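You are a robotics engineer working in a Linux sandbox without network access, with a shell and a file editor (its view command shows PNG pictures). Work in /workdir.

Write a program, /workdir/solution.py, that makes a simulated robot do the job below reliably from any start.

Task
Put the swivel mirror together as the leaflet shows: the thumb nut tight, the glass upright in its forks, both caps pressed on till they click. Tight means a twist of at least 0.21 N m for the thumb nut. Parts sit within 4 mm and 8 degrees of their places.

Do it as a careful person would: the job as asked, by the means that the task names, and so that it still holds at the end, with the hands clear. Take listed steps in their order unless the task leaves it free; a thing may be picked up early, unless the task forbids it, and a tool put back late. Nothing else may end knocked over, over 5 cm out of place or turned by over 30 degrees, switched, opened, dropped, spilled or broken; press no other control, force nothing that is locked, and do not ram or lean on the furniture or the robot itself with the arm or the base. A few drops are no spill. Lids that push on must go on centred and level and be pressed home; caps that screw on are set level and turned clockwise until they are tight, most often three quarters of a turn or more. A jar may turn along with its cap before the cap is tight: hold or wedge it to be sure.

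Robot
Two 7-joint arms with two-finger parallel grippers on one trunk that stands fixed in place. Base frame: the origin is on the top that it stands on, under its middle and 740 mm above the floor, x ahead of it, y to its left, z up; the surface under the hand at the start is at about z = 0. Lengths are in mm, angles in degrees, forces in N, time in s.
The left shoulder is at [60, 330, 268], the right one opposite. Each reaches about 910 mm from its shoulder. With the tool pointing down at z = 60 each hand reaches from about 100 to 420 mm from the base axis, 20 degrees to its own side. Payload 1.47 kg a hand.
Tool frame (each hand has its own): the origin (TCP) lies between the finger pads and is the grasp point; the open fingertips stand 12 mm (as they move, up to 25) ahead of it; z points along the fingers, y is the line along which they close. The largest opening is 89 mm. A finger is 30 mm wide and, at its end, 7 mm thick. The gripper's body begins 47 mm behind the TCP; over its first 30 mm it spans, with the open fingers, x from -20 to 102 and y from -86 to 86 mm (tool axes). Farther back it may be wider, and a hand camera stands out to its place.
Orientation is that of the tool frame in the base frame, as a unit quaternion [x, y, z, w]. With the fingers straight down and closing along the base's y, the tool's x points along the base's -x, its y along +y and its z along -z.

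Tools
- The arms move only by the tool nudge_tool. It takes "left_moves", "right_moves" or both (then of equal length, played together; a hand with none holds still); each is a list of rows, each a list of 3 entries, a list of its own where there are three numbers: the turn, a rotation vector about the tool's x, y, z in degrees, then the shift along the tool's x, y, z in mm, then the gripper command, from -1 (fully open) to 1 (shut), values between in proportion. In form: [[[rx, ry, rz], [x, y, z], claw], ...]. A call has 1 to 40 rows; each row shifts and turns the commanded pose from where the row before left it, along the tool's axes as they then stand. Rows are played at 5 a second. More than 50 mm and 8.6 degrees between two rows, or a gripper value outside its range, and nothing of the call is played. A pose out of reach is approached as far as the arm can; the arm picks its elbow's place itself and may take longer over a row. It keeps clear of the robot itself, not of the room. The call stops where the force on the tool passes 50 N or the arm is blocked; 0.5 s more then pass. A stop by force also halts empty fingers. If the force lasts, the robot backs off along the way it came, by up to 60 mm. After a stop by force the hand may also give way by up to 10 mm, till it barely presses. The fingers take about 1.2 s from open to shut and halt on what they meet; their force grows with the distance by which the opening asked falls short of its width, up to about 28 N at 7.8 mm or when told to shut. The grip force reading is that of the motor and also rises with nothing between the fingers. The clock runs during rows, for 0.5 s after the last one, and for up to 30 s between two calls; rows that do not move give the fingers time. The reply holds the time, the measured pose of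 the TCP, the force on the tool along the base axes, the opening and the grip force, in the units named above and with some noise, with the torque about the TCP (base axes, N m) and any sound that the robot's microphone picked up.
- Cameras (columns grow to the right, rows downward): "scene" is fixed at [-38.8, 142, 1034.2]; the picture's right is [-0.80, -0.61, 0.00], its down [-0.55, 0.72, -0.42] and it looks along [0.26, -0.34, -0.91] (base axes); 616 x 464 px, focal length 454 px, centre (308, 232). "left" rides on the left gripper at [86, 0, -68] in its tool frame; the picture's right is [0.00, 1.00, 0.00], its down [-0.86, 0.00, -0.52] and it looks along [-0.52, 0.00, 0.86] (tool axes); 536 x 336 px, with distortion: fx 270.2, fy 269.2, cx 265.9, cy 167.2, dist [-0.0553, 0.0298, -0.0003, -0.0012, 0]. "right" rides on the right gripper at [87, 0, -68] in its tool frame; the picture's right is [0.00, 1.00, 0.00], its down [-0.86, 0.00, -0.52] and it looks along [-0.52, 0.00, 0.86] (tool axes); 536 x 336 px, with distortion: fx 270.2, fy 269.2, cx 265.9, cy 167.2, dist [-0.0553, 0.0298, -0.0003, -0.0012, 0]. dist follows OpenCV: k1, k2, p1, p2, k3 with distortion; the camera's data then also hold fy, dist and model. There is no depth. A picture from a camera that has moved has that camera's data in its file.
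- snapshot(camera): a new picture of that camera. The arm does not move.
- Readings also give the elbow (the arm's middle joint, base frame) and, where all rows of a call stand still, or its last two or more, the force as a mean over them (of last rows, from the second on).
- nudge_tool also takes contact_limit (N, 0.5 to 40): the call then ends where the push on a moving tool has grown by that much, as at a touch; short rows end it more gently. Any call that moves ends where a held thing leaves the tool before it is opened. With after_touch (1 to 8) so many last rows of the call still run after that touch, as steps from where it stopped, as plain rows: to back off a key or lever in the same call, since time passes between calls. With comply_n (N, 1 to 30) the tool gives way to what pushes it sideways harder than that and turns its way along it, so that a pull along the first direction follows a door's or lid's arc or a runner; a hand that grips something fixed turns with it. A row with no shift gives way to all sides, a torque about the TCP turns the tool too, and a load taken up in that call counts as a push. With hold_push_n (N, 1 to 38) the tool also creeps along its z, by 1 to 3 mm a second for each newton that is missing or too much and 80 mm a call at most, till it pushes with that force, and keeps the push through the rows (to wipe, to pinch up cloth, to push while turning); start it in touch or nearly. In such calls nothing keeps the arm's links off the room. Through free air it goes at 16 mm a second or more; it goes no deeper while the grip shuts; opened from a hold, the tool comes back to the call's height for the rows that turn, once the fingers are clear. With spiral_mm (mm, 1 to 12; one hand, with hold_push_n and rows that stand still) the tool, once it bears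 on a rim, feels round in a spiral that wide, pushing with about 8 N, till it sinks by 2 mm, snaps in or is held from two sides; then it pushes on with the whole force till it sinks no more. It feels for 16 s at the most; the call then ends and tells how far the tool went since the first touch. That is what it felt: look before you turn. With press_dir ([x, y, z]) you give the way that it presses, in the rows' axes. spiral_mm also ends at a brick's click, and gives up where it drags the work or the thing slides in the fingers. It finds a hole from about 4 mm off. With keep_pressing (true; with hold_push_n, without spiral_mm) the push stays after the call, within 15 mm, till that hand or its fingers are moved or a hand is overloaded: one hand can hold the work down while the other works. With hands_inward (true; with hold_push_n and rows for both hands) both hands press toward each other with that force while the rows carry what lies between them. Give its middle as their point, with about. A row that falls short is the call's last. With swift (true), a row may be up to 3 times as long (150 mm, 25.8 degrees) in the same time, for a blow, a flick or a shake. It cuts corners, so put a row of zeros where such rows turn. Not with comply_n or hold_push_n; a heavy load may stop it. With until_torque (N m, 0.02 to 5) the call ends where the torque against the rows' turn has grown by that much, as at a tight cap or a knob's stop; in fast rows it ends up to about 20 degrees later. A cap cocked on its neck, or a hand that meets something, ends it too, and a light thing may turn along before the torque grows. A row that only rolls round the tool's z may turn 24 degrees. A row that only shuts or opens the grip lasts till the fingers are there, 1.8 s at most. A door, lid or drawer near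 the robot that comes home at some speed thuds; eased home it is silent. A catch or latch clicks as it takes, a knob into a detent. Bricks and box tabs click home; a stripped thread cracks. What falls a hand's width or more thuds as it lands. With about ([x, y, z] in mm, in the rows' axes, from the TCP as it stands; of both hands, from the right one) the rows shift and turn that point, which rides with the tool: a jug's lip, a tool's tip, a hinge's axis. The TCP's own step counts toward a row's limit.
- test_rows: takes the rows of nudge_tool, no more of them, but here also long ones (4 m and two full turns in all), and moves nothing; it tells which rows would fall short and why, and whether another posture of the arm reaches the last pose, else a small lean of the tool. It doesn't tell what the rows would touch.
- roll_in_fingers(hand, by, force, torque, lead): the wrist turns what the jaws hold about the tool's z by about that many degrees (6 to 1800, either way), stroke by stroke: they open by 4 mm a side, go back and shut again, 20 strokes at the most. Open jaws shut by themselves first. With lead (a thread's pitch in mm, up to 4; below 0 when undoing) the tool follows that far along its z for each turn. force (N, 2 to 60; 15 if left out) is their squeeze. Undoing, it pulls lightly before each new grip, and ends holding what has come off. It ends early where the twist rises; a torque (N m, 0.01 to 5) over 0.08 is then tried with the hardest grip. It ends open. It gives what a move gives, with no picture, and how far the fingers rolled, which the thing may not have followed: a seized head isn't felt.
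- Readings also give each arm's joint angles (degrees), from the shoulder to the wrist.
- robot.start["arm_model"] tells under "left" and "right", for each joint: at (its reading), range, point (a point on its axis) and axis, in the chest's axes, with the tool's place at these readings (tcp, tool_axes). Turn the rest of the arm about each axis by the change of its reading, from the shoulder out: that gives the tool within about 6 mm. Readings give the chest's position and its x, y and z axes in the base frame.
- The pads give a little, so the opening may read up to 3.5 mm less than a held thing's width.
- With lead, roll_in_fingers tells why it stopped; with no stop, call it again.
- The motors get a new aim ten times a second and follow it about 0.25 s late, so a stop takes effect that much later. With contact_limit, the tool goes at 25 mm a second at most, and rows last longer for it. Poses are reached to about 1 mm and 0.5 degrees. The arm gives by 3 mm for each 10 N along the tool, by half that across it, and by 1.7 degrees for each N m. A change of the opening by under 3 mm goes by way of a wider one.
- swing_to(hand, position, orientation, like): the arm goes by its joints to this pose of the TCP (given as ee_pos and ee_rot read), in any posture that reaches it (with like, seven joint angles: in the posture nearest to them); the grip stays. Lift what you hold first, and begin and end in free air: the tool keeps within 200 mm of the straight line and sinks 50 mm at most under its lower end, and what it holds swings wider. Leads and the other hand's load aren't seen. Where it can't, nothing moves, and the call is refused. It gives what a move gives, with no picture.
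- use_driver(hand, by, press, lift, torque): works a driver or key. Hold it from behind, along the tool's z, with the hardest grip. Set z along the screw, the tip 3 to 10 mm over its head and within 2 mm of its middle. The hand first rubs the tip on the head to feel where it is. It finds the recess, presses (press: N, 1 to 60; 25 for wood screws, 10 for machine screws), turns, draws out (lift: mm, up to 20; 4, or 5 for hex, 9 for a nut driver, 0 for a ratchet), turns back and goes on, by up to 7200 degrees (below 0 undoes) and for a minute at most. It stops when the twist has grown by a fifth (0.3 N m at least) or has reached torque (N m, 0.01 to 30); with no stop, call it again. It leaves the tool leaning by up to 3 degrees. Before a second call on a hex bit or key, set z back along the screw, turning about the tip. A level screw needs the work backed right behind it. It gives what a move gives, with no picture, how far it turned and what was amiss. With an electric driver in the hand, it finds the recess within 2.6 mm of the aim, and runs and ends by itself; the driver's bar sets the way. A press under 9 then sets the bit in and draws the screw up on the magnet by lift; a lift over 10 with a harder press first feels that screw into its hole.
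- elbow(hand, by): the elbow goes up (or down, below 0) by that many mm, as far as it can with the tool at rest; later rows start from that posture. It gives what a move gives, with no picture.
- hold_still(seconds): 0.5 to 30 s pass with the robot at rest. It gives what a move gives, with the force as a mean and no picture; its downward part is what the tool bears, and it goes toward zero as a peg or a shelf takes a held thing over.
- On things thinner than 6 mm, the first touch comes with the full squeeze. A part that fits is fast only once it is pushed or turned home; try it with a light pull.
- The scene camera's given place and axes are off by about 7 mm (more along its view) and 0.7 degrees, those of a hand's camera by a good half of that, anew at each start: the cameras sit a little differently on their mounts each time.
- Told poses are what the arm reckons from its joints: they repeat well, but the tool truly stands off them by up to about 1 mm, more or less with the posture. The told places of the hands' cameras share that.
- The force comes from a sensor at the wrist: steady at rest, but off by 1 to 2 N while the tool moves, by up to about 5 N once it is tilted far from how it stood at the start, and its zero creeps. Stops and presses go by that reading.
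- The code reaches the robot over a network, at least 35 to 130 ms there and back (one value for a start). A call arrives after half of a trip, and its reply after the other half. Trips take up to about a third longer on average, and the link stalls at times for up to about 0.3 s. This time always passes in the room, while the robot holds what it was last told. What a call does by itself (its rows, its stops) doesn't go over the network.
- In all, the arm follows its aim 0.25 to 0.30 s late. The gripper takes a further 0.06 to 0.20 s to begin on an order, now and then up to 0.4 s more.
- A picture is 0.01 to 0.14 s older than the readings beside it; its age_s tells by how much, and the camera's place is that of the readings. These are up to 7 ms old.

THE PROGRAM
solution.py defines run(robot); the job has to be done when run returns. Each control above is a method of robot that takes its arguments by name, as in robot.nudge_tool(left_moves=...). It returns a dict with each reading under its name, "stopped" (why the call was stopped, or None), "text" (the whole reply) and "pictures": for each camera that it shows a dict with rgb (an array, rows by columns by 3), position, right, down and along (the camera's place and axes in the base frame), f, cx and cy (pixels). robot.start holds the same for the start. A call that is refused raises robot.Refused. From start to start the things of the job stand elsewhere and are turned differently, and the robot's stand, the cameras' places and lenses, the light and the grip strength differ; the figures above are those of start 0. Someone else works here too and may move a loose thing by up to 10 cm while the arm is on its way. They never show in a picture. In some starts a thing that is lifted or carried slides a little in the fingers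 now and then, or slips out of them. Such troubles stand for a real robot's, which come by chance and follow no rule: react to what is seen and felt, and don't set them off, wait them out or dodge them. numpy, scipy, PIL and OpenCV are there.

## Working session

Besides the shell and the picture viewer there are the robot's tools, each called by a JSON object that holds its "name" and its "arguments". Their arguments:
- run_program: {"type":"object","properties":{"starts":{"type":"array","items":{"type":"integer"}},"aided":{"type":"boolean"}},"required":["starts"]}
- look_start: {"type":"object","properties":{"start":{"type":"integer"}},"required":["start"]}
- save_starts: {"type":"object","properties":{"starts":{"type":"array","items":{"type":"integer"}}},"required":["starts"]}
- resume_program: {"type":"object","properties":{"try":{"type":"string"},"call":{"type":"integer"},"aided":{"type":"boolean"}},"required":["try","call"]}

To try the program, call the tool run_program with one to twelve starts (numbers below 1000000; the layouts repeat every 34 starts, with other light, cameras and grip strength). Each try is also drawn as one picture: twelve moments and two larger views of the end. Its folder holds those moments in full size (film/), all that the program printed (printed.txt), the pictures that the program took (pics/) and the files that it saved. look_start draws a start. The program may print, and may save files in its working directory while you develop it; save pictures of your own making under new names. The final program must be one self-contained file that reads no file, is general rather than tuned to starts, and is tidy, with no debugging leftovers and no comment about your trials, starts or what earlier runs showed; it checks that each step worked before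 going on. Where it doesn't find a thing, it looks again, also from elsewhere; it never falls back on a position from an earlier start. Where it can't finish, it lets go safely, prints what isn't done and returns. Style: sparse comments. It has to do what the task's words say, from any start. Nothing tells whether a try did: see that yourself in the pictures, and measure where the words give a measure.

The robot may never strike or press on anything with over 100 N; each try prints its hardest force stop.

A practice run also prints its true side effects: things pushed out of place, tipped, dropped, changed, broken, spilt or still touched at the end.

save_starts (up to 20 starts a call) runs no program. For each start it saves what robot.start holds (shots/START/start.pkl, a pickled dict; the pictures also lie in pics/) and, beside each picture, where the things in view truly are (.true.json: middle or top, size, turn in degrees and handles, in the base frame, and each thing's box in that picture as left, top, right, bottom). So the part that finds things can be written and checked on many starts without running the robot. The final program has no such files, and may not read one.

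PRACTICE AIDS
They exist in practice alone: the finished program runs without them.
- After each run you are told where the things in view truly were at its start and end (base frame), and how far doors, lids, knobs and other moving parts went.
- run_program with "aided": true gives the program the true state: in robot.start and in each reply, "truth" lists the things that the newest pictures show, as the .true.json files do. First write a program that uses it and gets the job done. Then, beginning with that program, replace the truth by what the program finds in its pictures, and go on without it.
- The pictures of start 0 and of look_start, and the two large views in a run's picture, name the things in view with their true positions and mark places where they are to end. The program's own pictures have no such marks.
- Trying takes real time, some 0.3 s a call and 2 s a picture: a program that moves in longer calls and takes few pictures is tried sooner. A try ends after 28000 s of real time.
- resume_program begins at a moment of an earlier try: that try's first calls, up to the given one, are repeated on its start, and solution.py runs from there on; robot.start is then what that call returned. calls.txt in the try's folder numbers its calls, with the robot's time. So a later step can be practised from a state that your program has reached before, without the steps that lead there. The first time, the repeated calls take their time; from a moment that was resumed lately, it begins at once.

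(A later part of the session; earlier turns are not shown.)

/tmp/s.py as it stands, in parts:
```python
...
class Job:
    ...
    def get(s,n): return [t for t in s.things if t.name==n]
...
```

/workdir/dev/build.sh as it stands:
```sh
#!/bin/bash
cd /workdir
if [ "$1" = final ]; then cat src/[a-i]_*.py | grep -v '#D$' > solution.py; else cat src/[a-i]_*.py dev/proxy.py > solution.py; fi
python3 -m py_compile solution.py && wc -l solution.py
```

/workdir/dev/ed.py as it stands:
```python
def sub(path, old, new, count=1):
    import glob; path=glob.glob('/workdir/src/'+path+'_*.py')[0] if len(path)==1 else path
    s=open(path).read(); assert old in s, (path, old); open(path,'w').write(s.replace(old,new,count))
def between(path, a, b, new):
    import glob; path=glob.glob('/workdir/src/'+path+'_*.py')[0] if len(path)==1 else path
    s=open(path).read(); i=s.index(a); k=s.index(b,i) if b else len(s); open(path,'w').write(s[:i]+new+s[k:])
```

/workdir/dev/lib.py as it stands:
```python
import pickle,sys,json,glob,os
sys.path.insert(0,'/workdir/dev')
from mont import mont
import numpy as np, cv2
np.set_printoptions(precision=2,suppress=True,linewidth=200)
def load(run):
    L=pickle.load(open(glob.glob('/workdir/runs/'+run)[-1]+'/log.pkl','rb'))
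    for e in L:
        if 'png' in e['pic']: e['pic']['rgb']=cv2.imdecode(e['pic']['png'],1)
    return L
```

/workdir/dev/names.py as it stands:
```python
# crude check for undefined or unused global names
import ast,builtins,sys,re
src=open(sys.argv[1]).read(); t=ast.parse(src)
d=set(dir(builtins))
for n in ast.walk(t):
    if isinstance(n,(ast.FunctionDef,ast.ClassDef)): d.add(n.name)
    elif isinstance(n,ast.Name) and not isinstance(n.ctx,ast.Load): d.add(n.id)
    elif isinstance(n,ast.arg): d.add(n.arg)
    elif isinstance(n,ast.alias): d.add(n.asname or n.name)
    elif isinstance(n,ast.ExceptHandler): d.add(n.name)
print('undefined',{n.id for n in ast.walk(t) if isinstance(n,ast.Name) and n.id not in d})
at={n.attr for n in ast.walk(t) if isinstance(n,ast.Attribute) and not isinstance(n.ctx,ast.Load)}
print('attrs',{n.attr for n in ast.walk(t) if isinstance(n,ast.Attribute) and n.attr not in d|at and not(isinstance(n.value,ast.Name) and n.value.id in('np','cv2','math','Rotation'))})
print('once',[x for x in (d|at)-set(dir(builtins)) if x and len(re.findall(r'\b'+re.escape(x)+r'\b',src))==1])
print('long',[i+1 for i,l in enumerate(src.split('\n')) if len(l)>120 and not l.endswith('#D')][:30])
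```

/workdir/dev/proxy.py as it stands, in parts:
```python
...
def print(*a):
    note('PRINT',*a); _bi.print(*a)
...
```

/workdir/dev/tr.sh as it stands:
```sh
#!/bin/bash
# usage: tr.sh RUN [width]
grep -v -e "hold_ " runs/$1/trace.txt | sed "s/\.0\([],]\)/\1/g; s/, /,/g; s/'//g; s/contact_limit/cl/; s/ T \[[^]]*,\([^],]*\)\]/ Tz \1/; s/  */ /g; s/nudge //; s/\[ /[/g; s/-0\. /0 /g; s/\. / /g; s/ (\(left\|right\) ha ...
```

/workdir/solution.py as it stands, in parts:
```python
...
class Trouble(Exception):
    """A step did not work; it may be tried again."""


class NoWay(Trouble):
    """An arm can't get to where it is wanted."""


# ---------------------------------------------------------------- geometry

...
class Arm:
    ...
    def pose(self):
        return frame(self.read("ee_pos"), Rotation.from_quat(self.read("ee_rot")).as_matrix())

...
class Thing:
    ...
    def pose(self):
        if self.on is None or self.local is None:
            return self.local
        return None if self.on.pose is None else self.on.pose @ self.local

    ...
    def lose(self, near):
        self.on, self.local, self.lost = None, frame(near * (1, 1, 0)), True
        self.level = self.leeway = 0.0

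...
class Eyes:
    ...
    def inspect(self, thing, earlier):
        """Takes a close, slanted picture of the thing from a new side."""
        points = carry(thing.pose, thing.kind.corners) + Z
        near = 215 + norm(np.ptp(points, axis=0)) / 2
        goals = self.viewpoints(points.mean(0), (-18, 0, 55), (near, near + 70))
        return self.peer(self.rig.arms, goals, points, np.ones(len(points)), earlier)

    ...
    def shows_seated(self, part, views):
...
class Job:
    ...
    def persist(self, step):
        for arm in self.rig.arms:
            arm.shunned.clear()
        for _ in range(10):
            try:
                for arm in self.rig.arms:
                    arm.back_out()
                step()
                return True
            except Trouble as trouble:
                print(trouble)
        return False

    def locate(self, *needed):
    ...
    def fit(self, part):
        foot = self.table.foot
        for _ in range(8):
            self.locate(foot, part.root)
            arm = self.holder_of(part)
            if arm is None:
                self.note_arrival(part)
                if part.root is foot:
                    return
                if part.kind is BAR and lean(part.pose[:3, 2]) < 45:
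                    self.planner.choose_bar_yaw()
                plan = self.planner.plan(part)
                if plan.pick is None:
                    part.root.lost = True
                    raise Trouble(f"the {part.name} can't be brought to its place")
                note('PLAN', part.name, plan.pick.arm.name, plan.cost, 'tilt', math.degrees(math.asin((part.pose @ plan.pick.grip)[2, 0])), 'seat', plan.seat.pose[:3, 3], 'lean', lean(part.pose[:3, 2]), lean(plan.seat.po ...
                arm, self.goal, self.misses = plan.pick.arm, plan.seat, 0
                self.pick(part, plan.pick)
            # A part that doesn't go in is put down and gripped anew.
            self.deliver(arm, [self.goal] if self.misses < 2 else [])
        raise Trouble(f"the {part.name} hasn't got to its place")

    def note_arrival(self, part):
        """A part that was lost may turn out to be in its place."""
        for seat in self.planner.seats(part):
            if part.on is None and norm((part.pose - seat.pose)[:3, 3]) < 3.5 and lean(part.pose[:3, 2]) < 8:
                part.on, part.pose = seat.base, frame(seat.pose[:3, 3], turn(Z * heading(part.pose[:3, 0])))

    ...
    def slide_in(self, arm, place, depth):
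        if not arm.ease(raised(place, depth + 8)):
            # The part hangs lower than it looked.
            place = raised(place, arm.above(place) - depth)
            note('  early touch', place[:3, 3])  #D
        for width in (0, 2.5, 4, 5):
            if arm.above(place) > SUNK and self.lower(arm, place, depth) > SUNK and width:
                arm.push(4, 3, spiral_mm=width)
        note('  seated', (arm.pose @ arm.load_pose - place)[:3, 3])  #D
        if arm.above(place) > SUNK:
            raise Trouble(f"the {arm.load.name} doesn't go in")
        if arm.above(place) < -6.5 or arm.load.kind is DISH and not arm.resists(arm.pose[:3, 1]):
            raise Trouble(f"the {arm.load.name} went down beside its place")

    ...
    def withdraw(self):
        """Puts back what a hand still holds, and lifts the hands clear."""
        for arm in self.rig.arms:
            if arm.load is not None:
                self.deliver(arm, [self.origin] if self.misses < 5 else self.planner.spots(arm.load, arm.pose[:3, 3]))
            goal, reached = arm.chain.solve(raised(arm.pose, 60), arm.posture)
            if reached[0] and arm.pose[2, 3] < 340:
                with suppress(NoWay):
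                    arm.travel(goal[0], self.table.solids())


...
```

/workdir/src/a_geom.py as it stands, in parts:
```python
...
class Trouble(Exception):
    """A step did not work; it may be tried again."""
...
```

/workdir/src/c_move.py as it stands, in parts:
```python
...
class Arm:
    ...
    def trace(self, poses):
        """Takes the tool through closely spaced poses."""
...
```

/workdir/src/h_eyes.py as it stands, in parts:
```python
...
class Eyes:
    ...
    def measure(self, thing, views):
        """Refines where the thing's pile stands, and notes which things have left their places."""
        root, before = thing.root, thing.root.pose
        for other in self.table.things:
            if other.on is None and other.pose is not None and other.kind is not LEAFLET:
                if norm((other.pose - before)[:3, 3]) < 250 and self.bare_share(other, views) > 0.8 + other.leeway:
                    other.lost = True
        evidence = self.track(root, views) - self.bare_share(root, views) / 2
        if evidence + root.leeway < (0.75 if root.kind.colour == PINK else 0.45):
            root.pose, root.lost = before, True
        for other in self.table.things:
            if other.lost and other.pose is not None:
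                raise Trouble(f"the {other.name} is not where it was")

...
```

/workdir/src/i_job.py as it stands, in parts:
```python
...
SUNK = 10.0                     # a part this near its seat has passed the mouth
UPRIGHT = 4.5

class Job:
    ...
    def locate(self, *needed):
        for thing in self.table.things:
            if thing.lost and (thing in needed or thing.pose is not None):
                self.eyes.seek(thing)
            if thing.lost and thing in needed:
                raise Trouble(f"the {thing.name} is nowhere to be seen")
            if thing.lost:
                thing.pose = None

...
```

View /workdir/runs/023_start139/film.png

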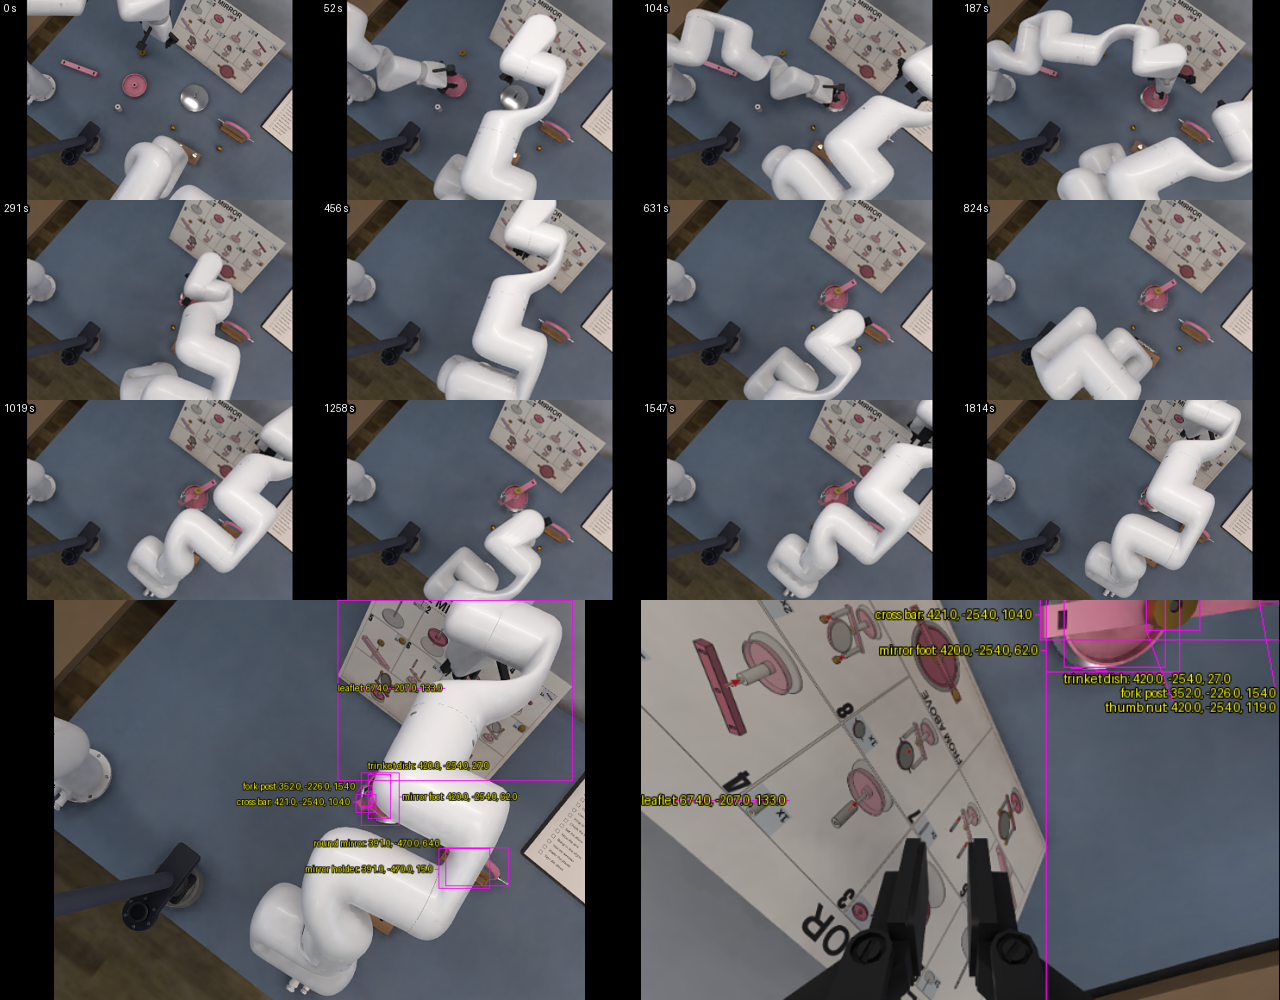

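```bash
cd /workdir && cat dev/show.py dev/tru.py dev/rep.py; OMP_NUM_THREADS=1 python3 dev/show.py 3 1 023_start139:40,41,42,43,44,45; python3 dev/tru.py 023_start139 "holder" | head
```

```text
# show.py cols scale RUN:idx,idx ...  (model outlines as believed at the NEXT snapshot if idx<0)
from rep import *
QUIET[0]=True
ims=[]
for a in sys.argv[3:]:
    run,ix=a.split(':'); r=Rep('*'+run)
    for i in eval(ix+','):
        if i<0: i=-i; r.at(i+1); v=r.view(i)
        else: v=r.at(i)
        im=draw(v,[t for t in r.tb.things if t.pose is not None and t.kind is not LEAFLET],sc=float(sys.argv[2])); cv2.putText(im,f'{run} {i} '+v.e['tag'][-22:],(5,14),0,.45,(0,0,255),1); ims.append(im)
mont(ims,int(sys.argv[1]),'view/m.png')
import sys; sys.path.insert(0,'/workdir/dev')
from rep import *
r=Rep(sys.argv[1]); last=None
for i in range(9,len(r.L)):
    s=[(n,t['centre'],t['yaw'],t['tilt']) for n in sys.argv[2].split(',') for t in r.truth(i,n)]
    v=np.array([[*c,y,t] for n,c,y,t in s])
    if not v.size: continue
    if last is None or v.shape!=last.shape or np.abs(v-last).max()>1.5: print(i,r.L[i]['tag'],str(s).replace('.0','').replace("'",'')); last=v
# offline replay helpers
from lib import *
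import time
QUIET=[False]
def note(*a):
    if not QUIET[0]: print(*[f'{x:.2f}' if isinstance(x,float) else x for x in a])
def keep(*a): pass
exec(''.join(open(f).read() for f in sorted(glob.glob('/workdir/src/[a-i]_*.py'))))
NAMES={'mirror foot':'foot','trinket dish':'dish','stem sleeve':'sleeve','fork post':'post','round mirror':'glass','post cap':'cap','mirror holder':'glass holder'}
class R:
    class Refused(Exception): pass
class Rep:
    def __init__(s,run):
        s.L=[None]+load(run); r=R(); r.start=pickle.load(open(glob.glob('/workdir/runs/'+run)[-1]+'/start.pkl','rb')); s.j=Job(r); s.tb=s.j.table; s.rig=s.j.rig; s.eyes=s.j.eyes; s.arms={a.name:a for a in s.rig.arms}
    def at(s,i,cal=True):
        """restore the state at snapshot i; returns its view"""
        e=s.L[i]; st=e['st']; s.rig.state=e['read']; a=s.arms[e['cam']]
        for t,(on,local,lost) in zip(s.tb.things,st['things']): t.on=None if on is None else s.tb.things[on]; t.local=local; t.lost=lost
        for x in s.rig.arms: x.load=None; x.aimed=x.pose
        if cal:
            for x in s.rig.arms:
                k=[f for f in s.L[1:i+1] if f['cam']==x.name][-1:]; k=[f for f in k if f['st']['tcol'] is not None and not np.allclose(f['st']['mount'],f['st']['told'])] or [f for f in s.L[9:] if f['cam']==x.name][:1]
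                if k: c=s.eyes.cameras[x]; c.mount=k[0]['st']['mount']; c.table=k[0]['st']['tcol']
        return s.view(i)
    def view(s,i):
        e=s.L[i]; st=e['st']; a=s.arms[e['cam']]; old=s.rig.state; s.rig.state=e['read']
        a.load=None if st['load'] is None else s.tb.things[st['load']]; a.load_pose=st['load_pose']
        v=s.eyes.view(a,st['tool'],e['pic']['rgb']); v.e=e; v.arm=a; s.rig.state=old; return v
    def truth(s,i,name): return [t for t in s.L[i]['truth'] or [] if NAMES.get(t['name'],t['name'])==name]
def draw(v,things,solids=(),sc=2,crop=None):
    im=cv2.resize(v.rgb[:,:,::-1],None,fx=sc,fy=sc,interpolation=cv2.INTER_CUBIC); P=[]
    so=list(solids)+[s for t in things for s in t.solids]
    for t in things:
        if t.pose is None: continue
        for sh in t.shapes:
            p,n=v.outline(sh,so)
            for u in v.project(p): cv2.circle(im,tuple(((u+.5)*sc-.5).round().astype(int)),1 if sc>2 else 0,(0,255,0),-1); P.append(u)
    if crop and P:
        c=((np.min(P,0)+np.max(P,0))/2*sc).astype(int); c=np.clip(c,crop//2,np.array(im.shape[1::-1])-crop//2); im=im[c[1]-crop//2:c[1]+crop//2,c[0]-crop//2:c[0]+crop//2]
    return im
def dm(c): d=inv(c.told)@c.mount; return np.r_[d[:3,3],turn_of(d[:3,:3])]
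```

View /workdir/view/m.png

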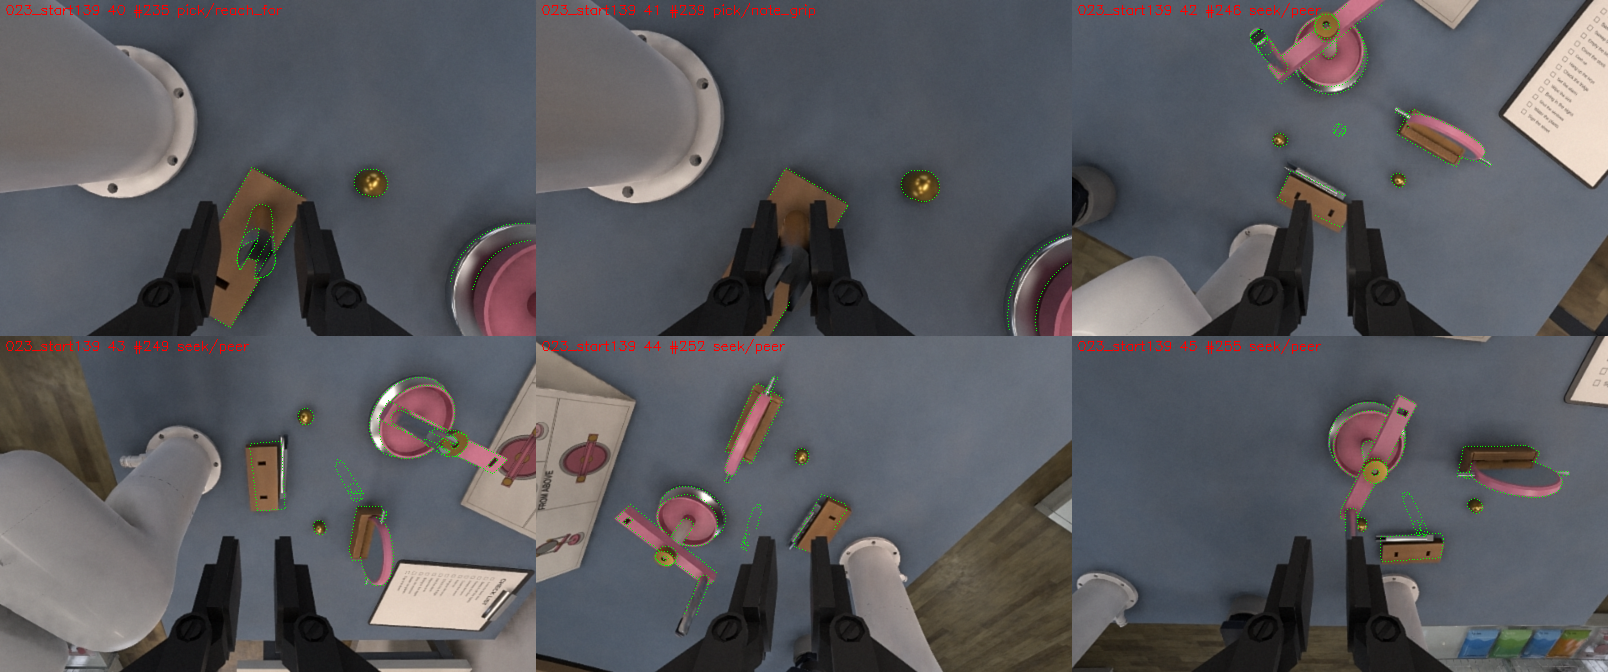

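```bash
cd /workdir && for r in runs/0{0,1,2}[0-9]_*; do if [ -f $r/trace.txt ] && grep -q "DONE fit the post" $r/trace.txt; then echo "$(basename $r): $(grep -e 'slipped out' -e 'is not where' $r/printed.txt | sed 's/the //; s/ slipped out of.*/ OUT/; s/ is not where it was/ moved/' | tr '\n' ',') $(grep ' slide ' $r/trace.txt | python3 -c "
import sys,re
for l in sys.stdin:
    m=re.search(r'slide (.*) q .*\[(.*)\]',l)
    if m:
        v=[float(x) for x in m.group(2).split()]
        if abs(v[2])>3: print(m.group(1),'slid %.0f'%v[2],end=', ')
")"; fi; done
```

```text
014_start104:  
014_start107:  
015_start103: foot moved,foot moved,foot moved,foot moved,foot moved, 
015_start104: dish moved, 
015_start105: dish moved,thumb nut OUT, 
015_start106: foot moved,foot moved,foot moved,foot moved, 
015_start108: foot moved,foot moved,foot moved,foot moved,foot moved,foot moved, 
015_start111: cap moved,foot moved,foot moved,foot moved,foot moved,foot moved,foot moved, 
015_start113: foot moved, 
016_start102: cross bar moved, 
016_start103:  
016_start109:  
016_start114: thumb nut OUT, 
016_start115: foot moved, 
016_start116: cap moved, 
016_start119: foot moved, 
016_start122: cross bar moved, 
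019_start123:  
019_start124: cap moved, 
019_start125:  
019_start126:  
019_start128:  
019_start129:  
019_start130:  
019_start131:  post slid 18, glass slid 12, 
019_start132:  
019_start133: thumb nut OUT, glass slid 6, 
019_start134:  
023_start135: dish OUT, glass slid 5, cap slid -3, 
023_start136:  
023_start137: cap moved, 
023_start138:  
023_start139: post OUT, 
023_start140: cap moved, 
023_start141: cap moved, 
023_start142:  
023_start143:  
023_start144: dish OUT, 
023_start145:  
023_start146: dish OUT,thumb nut OUT,cap moved, glass slid 6, 
```

```bash
cd /workdir && dev/tr.sh 023_start142 200 | grep -B24 -A22 "doesnt go in" | cut -c1-200
```

```text
#221 387/659 swing r travel/follow/swing dq 1 q [-7,-8,-1,118,0,102,0] [349.5,-371.6,269.2] F [-1,-0.3,-0.8] Tz -0.04 op 16.10 
#223 SNAP 37 right fit/deliver/measure_seat/look
 rolled -6.63 0.74
 slide post q 0.64 0.64 [-0.13 0 0 ] -0.00
 seat seen 0.62
 track foot 0.96 0.94 0.96 at [338.47 -298.12 -0.72] -2.14 moved [-0.76 -0.08 -1.37] 0.07 bare 0.00
 fit cross bar q 1.00 at [338.52 -298.65 95.28] 96.51 moved [0.05 -0.53 0 ] [0 0 -0.02]
 goal [346.9 -372.17 96.28]
#224 392/668 r slide_in/ease/line {cl: 6} [349.1,-372.5,235.3] F [-1.2,-0.5,-0.3] Tz -0.04 op 16.10 
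#225 393/669 r slide_in/ease/line {cl: 6} [348.4,-371.4,229.4] F [-0.7,-0.4,-0.8] Tz -0.03 op 16.10 
#226 393/670 r slide_in/ease/line {cl: 6} [349.2,-372.7,226.1] F [-1.1,0,-0.7] Tz 0 op 16.10 
#227 394/671 r slide_in/ease/line {cl: 6} [349.4,-371.5,221.1] F [-0.9,-0.5,-0.2] Tz -0.04 op 16.10 
#228 397/674 r lower/rise/line {cl: 4.0} [349.4,-372.4,213.3] F [-1.1,-0.5,0.3] Tz -0.01 op 16.10 STOP row 10: touch
 lowered [0.39 -0.43 14.79]
#229 398/676 r lower/rise/line {cl: 4.0} [349.4,-372.3,213.3] F [-0.7,-0.8,0.2] Tz 0 op 16.10 STOP row 3: touch
 lowered [0.39 -0.33 14.79]
#230 415/713 r slide_in/push/stay {hold_push_n: 4,press_dir: ..,spiral_mm: 2.5} [348.1,-370.2,213] F [-2.2,-4.1,3.1] Tz -0.05 op 16.10 the right tool went since the first touch: [-0.9,1.9,-0.4]
#231 417/716 r lower/rise/line {cl: 4.0} [348.4,-369.8,213] F [-1.8,-2.4,0.7] Tz 0 op 16.10 STOP row 4: touch
 lowered [-0.39 0.67 14.5 ]
#232 434/752 r slide_in/push/stay {hold_push_n: 4,press_dir: ..,spiral_mm: 4} [345.8,-371.8,213] F [-3.6,-4.3,4.4] Tz -0.05 op 16.10 the right tool went since the first touch: [-2.7,-1.6,-0.4]
#233 435/754 r lower/rise/line {cl: 4.0} [345.8,-371.4,213.2] F [-2.1,-2.5,1.2] Tz -0.05 op 16.10 STOP row 3: touch
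 lowered [-3.44 -0.63 14.7 ]
#234 452/791 r slide_in/push/stay {hold_push_n: 4,press_dir: ..,spiral_mm: 5} [350.5,-371.2,213.4] F [-2.1,0.5,3.3] Tz -0.05 op 16.10 the right tool went since the first touch: [3.9,0,0.1]
 seated [1.97 2.12 14.89]
PRINT the post doesnt go in
#235 454/793 r back_out/rise/line [350.5,-371.9,268.2] F [-0.8,-0.2,-1] Tz -0.01 op 16.10 
#236 455/795 swing r travel/follow/swing dq 2 q [-43,-10,34,119,1,101,-9] [348.5,-371,267.6] F [-1.4,-0.2,-0.6] Tz -0.02 op 16.10 
#238 SNAP 38 right fit/deliver/measure_seat/look
 rolled 0.93 0.70
 slide post q 0.81 0.81 [-1.02 0 0 ] -0.00
 seat seen 0.62
 track foot 0.14 0.14 0.90 at [348.74 -301.3 -0.05] -11.26 moved [10.28 -3.18 0.67] -9.12 bare 0.00
 fit cross bar q 1.00 at [348.7 -301.77 95.95] 87.41 moved [-0.04 -0.47 0 ] [0 0 -0.]
 goal [345.35 -375.7 96.95]
#239 460/805 r slide_in/ease/line {cl: 6} [347.4,-376.4,235.8] F [-1,-0.2,-0.7] Tz -0.03 op 16.10 
#240 461/806 r slide_in/ease/line {cl: 6} [348.7,-375.9,230.2] F [-1,0,-0.9] Tz -0.02 op 16.10 
#241 462/807 r slide_in/ease/line {cl: 6} [348.6,-376.3,224.9] F [-1,0,-1] Tz -0.01 op 16.10 
#242 463/808 r slide_in/ease/line {cl: 6} [348.6,-376.5,221.8] F [-1.3,-0.3,-0.8] Tz -0.05 op 16.10 
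#243 468/817 r lower/rise/line {cl: 4.0} [348.2,-376.2,198.4] F [-1.3,0,0.3] Tz -0.06 op 16.10 STOP row 21: touch
 lowered [-0.08 0.28 -0.23]
 seated [-0.08 0.28 -0.23]
#244 469/818 r back_out/open_to/stay [348.2,-376.2,198.4] F [-1.1,-0.2,-0.4] Tz -0.04 op 28.10 
#245 471/820 r back_out/rise/line [346.9,-376.7,268] F [-0.9,0,-0.9] Tz -0.01 op 28.10 
#247 SNAP 39 right fit/deliver/confirm/look
 track foot 0.84 0.83 0.84 at [348.31 -301.89 -0.33] -11.14 moved [-0.43 -0.59 -0.28] 0.12 bare 0.00
 fit post q 0.77 at [344.4 -375.81 96.78] 87.59 moved [-0.72 0.02 0.11] [0.09 0.69 0.06]
DONE fit the post
```

```bash
cd /workdir && cat > dev/ins.py <<'EOF'
import sys,glob,re,collections
S=collections.defaultdict(list)
for pat in sys.argv[1:]:
  for r in sorted(glob.glob(f'/workdir/runs/{pat}/trace.txt')):
    part=None; n=0; pk=0; t0=0; dur=[]
    for l in open(r):
        m=re.match(r'\s+slide (.*) q',l)
        if m: part=m.group(1); n=0; pk=0; dur=[]
        m=re.match(r'#\d+ (\d+)/',l)
        if m:
            t=int(m.group(1))
            if 'spiral_mm' in l: dur.append(t-t0)
            t0=t
        if 'lowered' in l: pk+=1
        if part and (l.startswith(('DONE','PRINT'))):
            S[part].append(('+'.join(map(str,dur)) or ('-' if pk<2 else f'p{pk}'))+('!' if l.startswith('PRINT') else '')); part=None
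for k,v in S.items(): print(k,' '.join(v))
EOF
python3 dev/ins.py "019_*" "023_*"
```

```text
dish - - - - - - - - - 10 17+18+17! 5 9 - 9 - 11 11 10 9 13 p2 - - 11
sleeve 8 - - - - 10 - 10 - - 12 - - - - 10 - 10 p2 - - - p2 10
cross bar - - - - 5 6 6 5 - 5 - - - 5 - - - - - - 7 6 5 -
thumb nut - p5 p2 p4 p6 - - p5 - p5 - p2 - p4 - p3 - - - - - - p2 p5
post 7 5 7 19 14 - 6 4 -! -! 17+18+17! 17+18+17! -! -! -! -! -! -! -! -! -! -! -! -! -! -! -! -! - 19 p2 4 19 20 17+18+16! 7 - 4 p2 19 15 4 p2 - - p2 19 5 4 - - - p2 7 4 19 17+17+17! - - 8 p2 19 - 5 - - p2
glass - - - - 17+15! - - - - - - - - - - - - - - - - - -
cap p6 - - - - - - - - - - - p2 - - - - - - - - - - - - - - -! - - - p2 - - - - - - - - - - - - -
```

```bash
cd /workdir && cat > /tmp/e2.py <<'EOF'
import sys; sys.path.insert(0,'/workdir/dev')
from ed import *
sub('a','''    """A step did not work; it may be tried again."""
''','''    """A step did not work; it may be tried again."""
    weight = 1


class Missing(Trouble):
    """A whole search hasn't turned a thing up."""
    weight = 6
''')
sub('i','''        for _ in range(10):
            try:''','''        patience = 12
        while patience > 0:
            try:''')
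sub('i','''                print(trouble)
''','''                print(trouble)
                patience -= trouble.weight
''')
sub('i','for width in (0, 2.5, 4, 5):','for width in (0, 4 - self.misses % 2 * 1.5, 0):')
sub('i','self.misses < 2 else []','self.misses < 3 else []')
sub('i','self.misses < 5 else','self.misses < 6 else')
sub('i','''        foot = self.table.foot
        for _ in range(8):
''','''        foot = self.table.foot
        if part.lost and not part.kind.stands:
            self.look_in_seats(part)
        for _ in range(8):
''')
sub('i','''    def note_arrival(self, part):
''','''    def look_in_seats(self, part):
        """A part that can't stand by itself may have dropped into its old place or its new one."""
        near = part.pose[:3, 3]
        for seat in (self.origin, self.goal):
            part.on, part.local, part.lost = seat.base, seat.local, False
            views = self.eyes.inspect(part, [])
            if views and self.eyes.shows_seated(part, views + self.eyes.inspect(part, views)):
                return
        part.lose(near)

    def note_arrival(self, part):
''')
EOF
python3 /tmp/e2.py && dev/build.sh && python3 dev/names.py solution.py | head -1; dev/tr.sh 023_start138 200 | grep -A400 "DONE fit the glass" | grep -v -e "open_to" | cut -c1-150 | head -60
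```

```text
2129 solution.py
undefined set()
DONE fit the glass
#306 498/763 swing l travel/follow/swing dq 4 q [30,-8,-3,114,-1,74,-33] [450.4,133.2,297.5] F [-0.6,-0.2,-0.4] Tz -0.01 op 26.20 
#310 SNAP 50 left persist/straighten/glass_tilt/look
 track foot 0.79 0.72 0.79 at [450.88 133.66 -0.51] 0.29 moved [0.16 -0.03 -0.08] 0.38 bare 0.00
 fit glass q 0.85 at [443.57 128.92 134.24] 120.07 moved [-1.52 -0.88 0.25] [-0.85 1.46 0 ]
 fit glass q 0.87 at [443.29 128.84 134.29] 120.07 moved [-0.29 -0.09 0.05] [-0.07 0.11 0 ]
 glass tilt 9.24
#311 508/772 l persist/straighten/line {cl: 4} [451,133.6,241.6] F [-0.8,0.4,-0.1] Tz -0.01 op 70.30 
#319 517/784 l persist/straighten/line [449.7,132.8,241.1] F [-0.9,0.5,-0.1] Tz -0.04 op 14.10 
#320 518/786 l persist/straighten/line [448,131.8,241.1] F [-0.5,0.1,0.3] Tz -0.02 op 14.10 
#321 519/787 l persist/straighten/line [449.3,132.4,241.4] F [-0.5,0.1,-0.4] Tz -0.02 op 14.10 
#322 519/789 l persist/straighten/line [451.1,133.6,241.1] F [-0.9,0.8,0.2] Tz -0.03 op 14.10 
#326 526/799 l back_out/rise/line [451.1,133.7,297.9] F [-0.8,0,-0.6] Tz -0.01 op 69.90 
#329 SNAP 51 left persist/straighten/glass_tilt/look
 track foot 0.85 0.82 0.85 at [451.27 133.76 -0.29] -0.09 moved [0.38 0.09 0.23] -0.38 bare 0.00
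 fit glass q 0.64 at [457.47 136.86 134.07] 119.68 moved [1.13 0.65 0.12] [0.62 -1.09 0 ]
 fit glass q 0.93 at [456.23 136.09 134.1 ] 119.68 moved [-1.24 -0.77 0.03] [-0.37 0.65 0 ]
 glass tilt -5.27
#330 534/807 l persist/straighten/line {cl: 4} [450.6,133.5,241] F [-1.1,0.7,-0.4] Tz -0.01 op 69.90 
#338 543/818 l persist/straighten/line [452.2,134.4,241.5] F [-0.7,0.4,0.1] Tz -0.01 op 14.10 
#339 544/820 l persist/straighten/line [453.5,135.1,241.4] F [-1.6,0.3,0.2] Tz 0 op 14.10 
#340 545/822 l persist/straighten/line [451.9,134,241.6] F [-1.2,0.2,0] Tz -0.01 op 14.10 
#341 545/824 l persist/straighten/line [450.9,133.5,241.4] F [-0.5,0.7,0.1] Tz -0.02 op 14.10 
#345 552/831 l back_out/rise/line [450.9,133.2,298.9] F [-0.5,0,-0.4] Tz -0.01 op 69.90 
#348 SNAP 52 left persist/straighten/glass_tilt/look
 track foot 0.79 0.75 0.79 at [450.85 133.61 -0.41] 0.04 moved [-0.42 -0.14 -0.12] 0.14 bare 0.00
 fit glass q 0.84 at [453.14 134.43 133.78] 119.82 moved [0.95 0.55 0.03] [0.52 -0.91 0 ]
 fit glass q 0.83 at [452.73 133.97 133.74] 119.82 moved [-0.41 -0.47 -0.04] [-0.14 0.25 0 ]
 glass tilt -2.03
DONE set the glass upright
PLAN cap left 4.90 tilt 0.00 seat [414.05 197.82 202.59] lean 0.00 0.00
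#350 560/841 swing l travel/follow/swing dq 0 q [30,-6,0,103,0,82,-20] [449.7,104.7,350] F [-0.4,0.6,-0.2] Tz -0.02 op 43.30 
#351 562/843 swing l travel/follow/swing dq 1 q [69,55,1,58,-1,68,-6] [296.8,-319.3,87.1] F [-0.9,0.4,0] Tz -0.02 op 43.30 
#353 SNAP 53 left fit/pick/reach_for/look
 track cap 0.83 0.86 0.86 at [296.76 -320.79 -0.23] 72.92 moved [-0.38 -1.36 -0.23] -0.00 bare 0.00
#354 566/846 l pick/reach_for/line {cl: 5} [296.6,-320.8,51.7] F [-0.9,0.3,-0.2] Tz -0.01 op 43.30 
#356 SNAP 54 left fit/pick/reach_for/look
 track cap 0.87 0.88 0.88 at [296.7 -320.74 -0.44] 72.92 moved [-0.06 0.05 -0.21] -0.00 bare 0.00
#357 568/850 l pick/reach_for/line {cl: 5} [296.7,-321.2,26.6] F [-0.9,0.5,-0.3] Tz -0.02 op 43.30 
#360 SNAP 55 left fit/pick/note_grip/look
#361 573/856 l back_out/rise/line [297.1,-321.3,87.2] F [-0.4,0.1,-0.1] Tz -0.02 op 22.80 
#362 575/860 swing l travel/follow/swing dq 5 q [35,-6,-5,103,0,82,67] [449.2,105.1,350.8] F [-0.7,0.1,-0.1] Tz -0.02 op 22.80 
#363 578/863 swing l travel/follow/swing dq 1 q [21,-19,-1,130,0,70,140] [413.9,198.3,269.2] F [-0.6,-0.1,-0.5] Tz -0.01 op 22.80 
#365 SNAP 56 left fit/deliver/measure_seat/look
 slide cap q 0.97 0.97 [-0.06 0 0 ] 0.00
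 seat seen 1.00
#366 581/869 swing l travel/follow/swing dq 1 q [19,-20,1,123,1,76,70] [414.6,198.4,309.9] F [-0.9,0.1,-0.4] Tz -0.02 op 22.80 
#368 SNAP 57 left deliver/measure_seat/peer/look
 track foot 0.89 0.89 0.89 at [451.17 133.91 -0.6 ] -0.05 moved [0.32 0.29 -0.19] -0.10 bare 0.00
#369 586/877 swing l travel/follow/swing dq 0 q [21,-19,-1,129,0,70,140] [414.3,198.1,269.1] F [-0.7,0.4,0] Tz -0.01 op 22.80 
 fit post q 0.87 at [414.42 198.11 96.4 ] 119.91 moved [-0.06 -0.06 0 ] [-0.11 0 0.19]
 fit post q 0.88 at [414.37 198.16 96.4 ] 119.91 moved [-0.05 0.05 0 ] [0 0 0.]
 goal [414.37 198.36 202.4 ]
#370 587/880 l peck/ease/line {cl: 6} [414.4,199.6,254] F [-0.4,0.2,-0.4] Tz -0.02 op 22.80 
#371 588/881 l peck/ease/line {cl: 6} [414.1,198.1,248.4] F [-0.7,0.2,-0.1] Tz -0.02 op 22.80 
#372 589/882 l peck/ease/line {cl: 6} [414,199.2,244.7] F [-0.8,0.8,-0.7] Tz -0.02 op 22.80 
#373 589/883 l peck/ease/line {cl: 6} [414.4,198.2,241.6] F [-0.6,0.3,0] Tz -0.02 op 22.80 
#374 592/888 l lower/rise/line {cl: 3} [414.5,198.4,230] F [-1.2,0.4,-0.5] Tz -0.02 op 22.80 STOP row 12: touch heard: snap
 lowered [0.3 -0.44 0.36]
#376 595/892 l back_out/rise/line [414.5,198.5,269.1] F [-0.7,0.3,-0.4] Tz -0.02 op 35.00 
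```

```bash
cd /workdir && cat > /tmp/e3.py <<'EOF'
import sys; sys.path.insert(0,'/workdir/dev')
from ed import *
sub('i','raise Trouble(f"the {thing.name} is nowhere to be seen")','raise Missing(f"the {thing.name} is nowhere to be seen")')
sub('i','4 - self.misses % 2 * 1.5','2.5 if self.misses % 2 else 4')
EOF
python3 /tmp/e3.py && dev/build.sh; cat > dev/gl.py <<'EOF'
import sys,glob,pickle
for pat in sys.argv[1:]:
  for r in sorted(glob.glob(f'/workdir/runs/{pat}/log.pkl')):
    L=pickle.load(open(r,'rb')); o=[]
    for e in L:
        for t in e['truth'] or []:
            if t['name']=='round mirror' and abs(t['centre'][2]-194)<4: o.append('%s%.0f:%s'%({'glass_tilt':'G','confirm':'C','measure_seat':'M'}.get(e['tag'].split('/')[-1],''),e['read']['time'],t['tilt']))
    print(r.split('/')[-2],' '.join(o).replace('.0',''))
EOF
python3 dev/gl.py "023_*"
```

```text
2129 solution.py
023_start135 C542:2 G549:2 556:2 560:2 564:2 M572:2 576:2 C589:4 596:4 600:4 605:4 M611:4 614:4 C628:9 G637:9 G663:0
023_start136 C626:9 G639:9 G671:0 682:0 686:0 691:0 M697:0 700:0 C715:1 721:1 725:1 730:1 M736:1 740:1 C754:3 G764:3
023_start137 C520:2 G538:2 550:2 554:2 559:2 M566:2 570:2 C584:4 599:4 602:4 607:4 M615:4 630:4 634:4 640:4 648:4 662:4 677:4 681:4 686:4 M695:4 698:4 C713:9 G725:9 G752:0
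023_start138 C497:10 G504:10 G530:5 G556:2 563:2 566:2 571:2 M579:2 582:2 C596:9 604:9 608:9 612:9 M625:9 629:9 C643:10 G656:10 G681:8 G707:10 G732:9 G757:3
023_start139 
023_start140 C551:2 G564:2 575:2 578:2 584:2 589:2 597:2 611:2 614:2 619:2 M626:2 630:2 C659:2 688:2 691:2 696:2 M703:2 714:2 718:2 722:2 M730:2 733:2 C747:4 G759:4
023_start141 C513:9 G527:9 G553:1 562:1 565:1 572:1 582:1 596:1 600:1 604:1 M611:1 615:1 C630:1 636:1 640:1 644:1 M654:1 658:1 C673:2 G685:2
023_start142 C546:1 G564:1 579:1 582:1 587:1 M594:1 597:1 C611:9 617:9 620:9 625:9 M630:9 634:9 C648:10 G661:10 G687:0
023_start143 C474:0 G489:0 498:0 501:0 506:0 M514:0 517:0 C531:9 539:9 542:9 546:9 M553:9 557:9 C571:9 G582:9 G609:2
023_start144 C531:0 G549:0 558:0 562:0 566:0 M573:0 576:0 C590:0 597:0 600:0 605:0 M612:0 616:0 C629:9 G643:9 G668:0
023_start145 C490:1 G498:1 505:1 508:1 513:1 M518:1 521:1 C535:1 542:1 546:1 550:1 M557:1 561:1 C575:0 G587:0
023_start146 C768:0 G781:0 789:0 793:0 799:0 M806:0 810:0 C824:1 830:1 834:1 839:1 M845:1 C857:1 G866:1
```

```bash
cd /workdir && sed -i 's/^UPRIGHT = 4.5/UPRIGHT = 4.0/' src/i_job.py && dev/build.sh
```

```text
2129 solution.py
```

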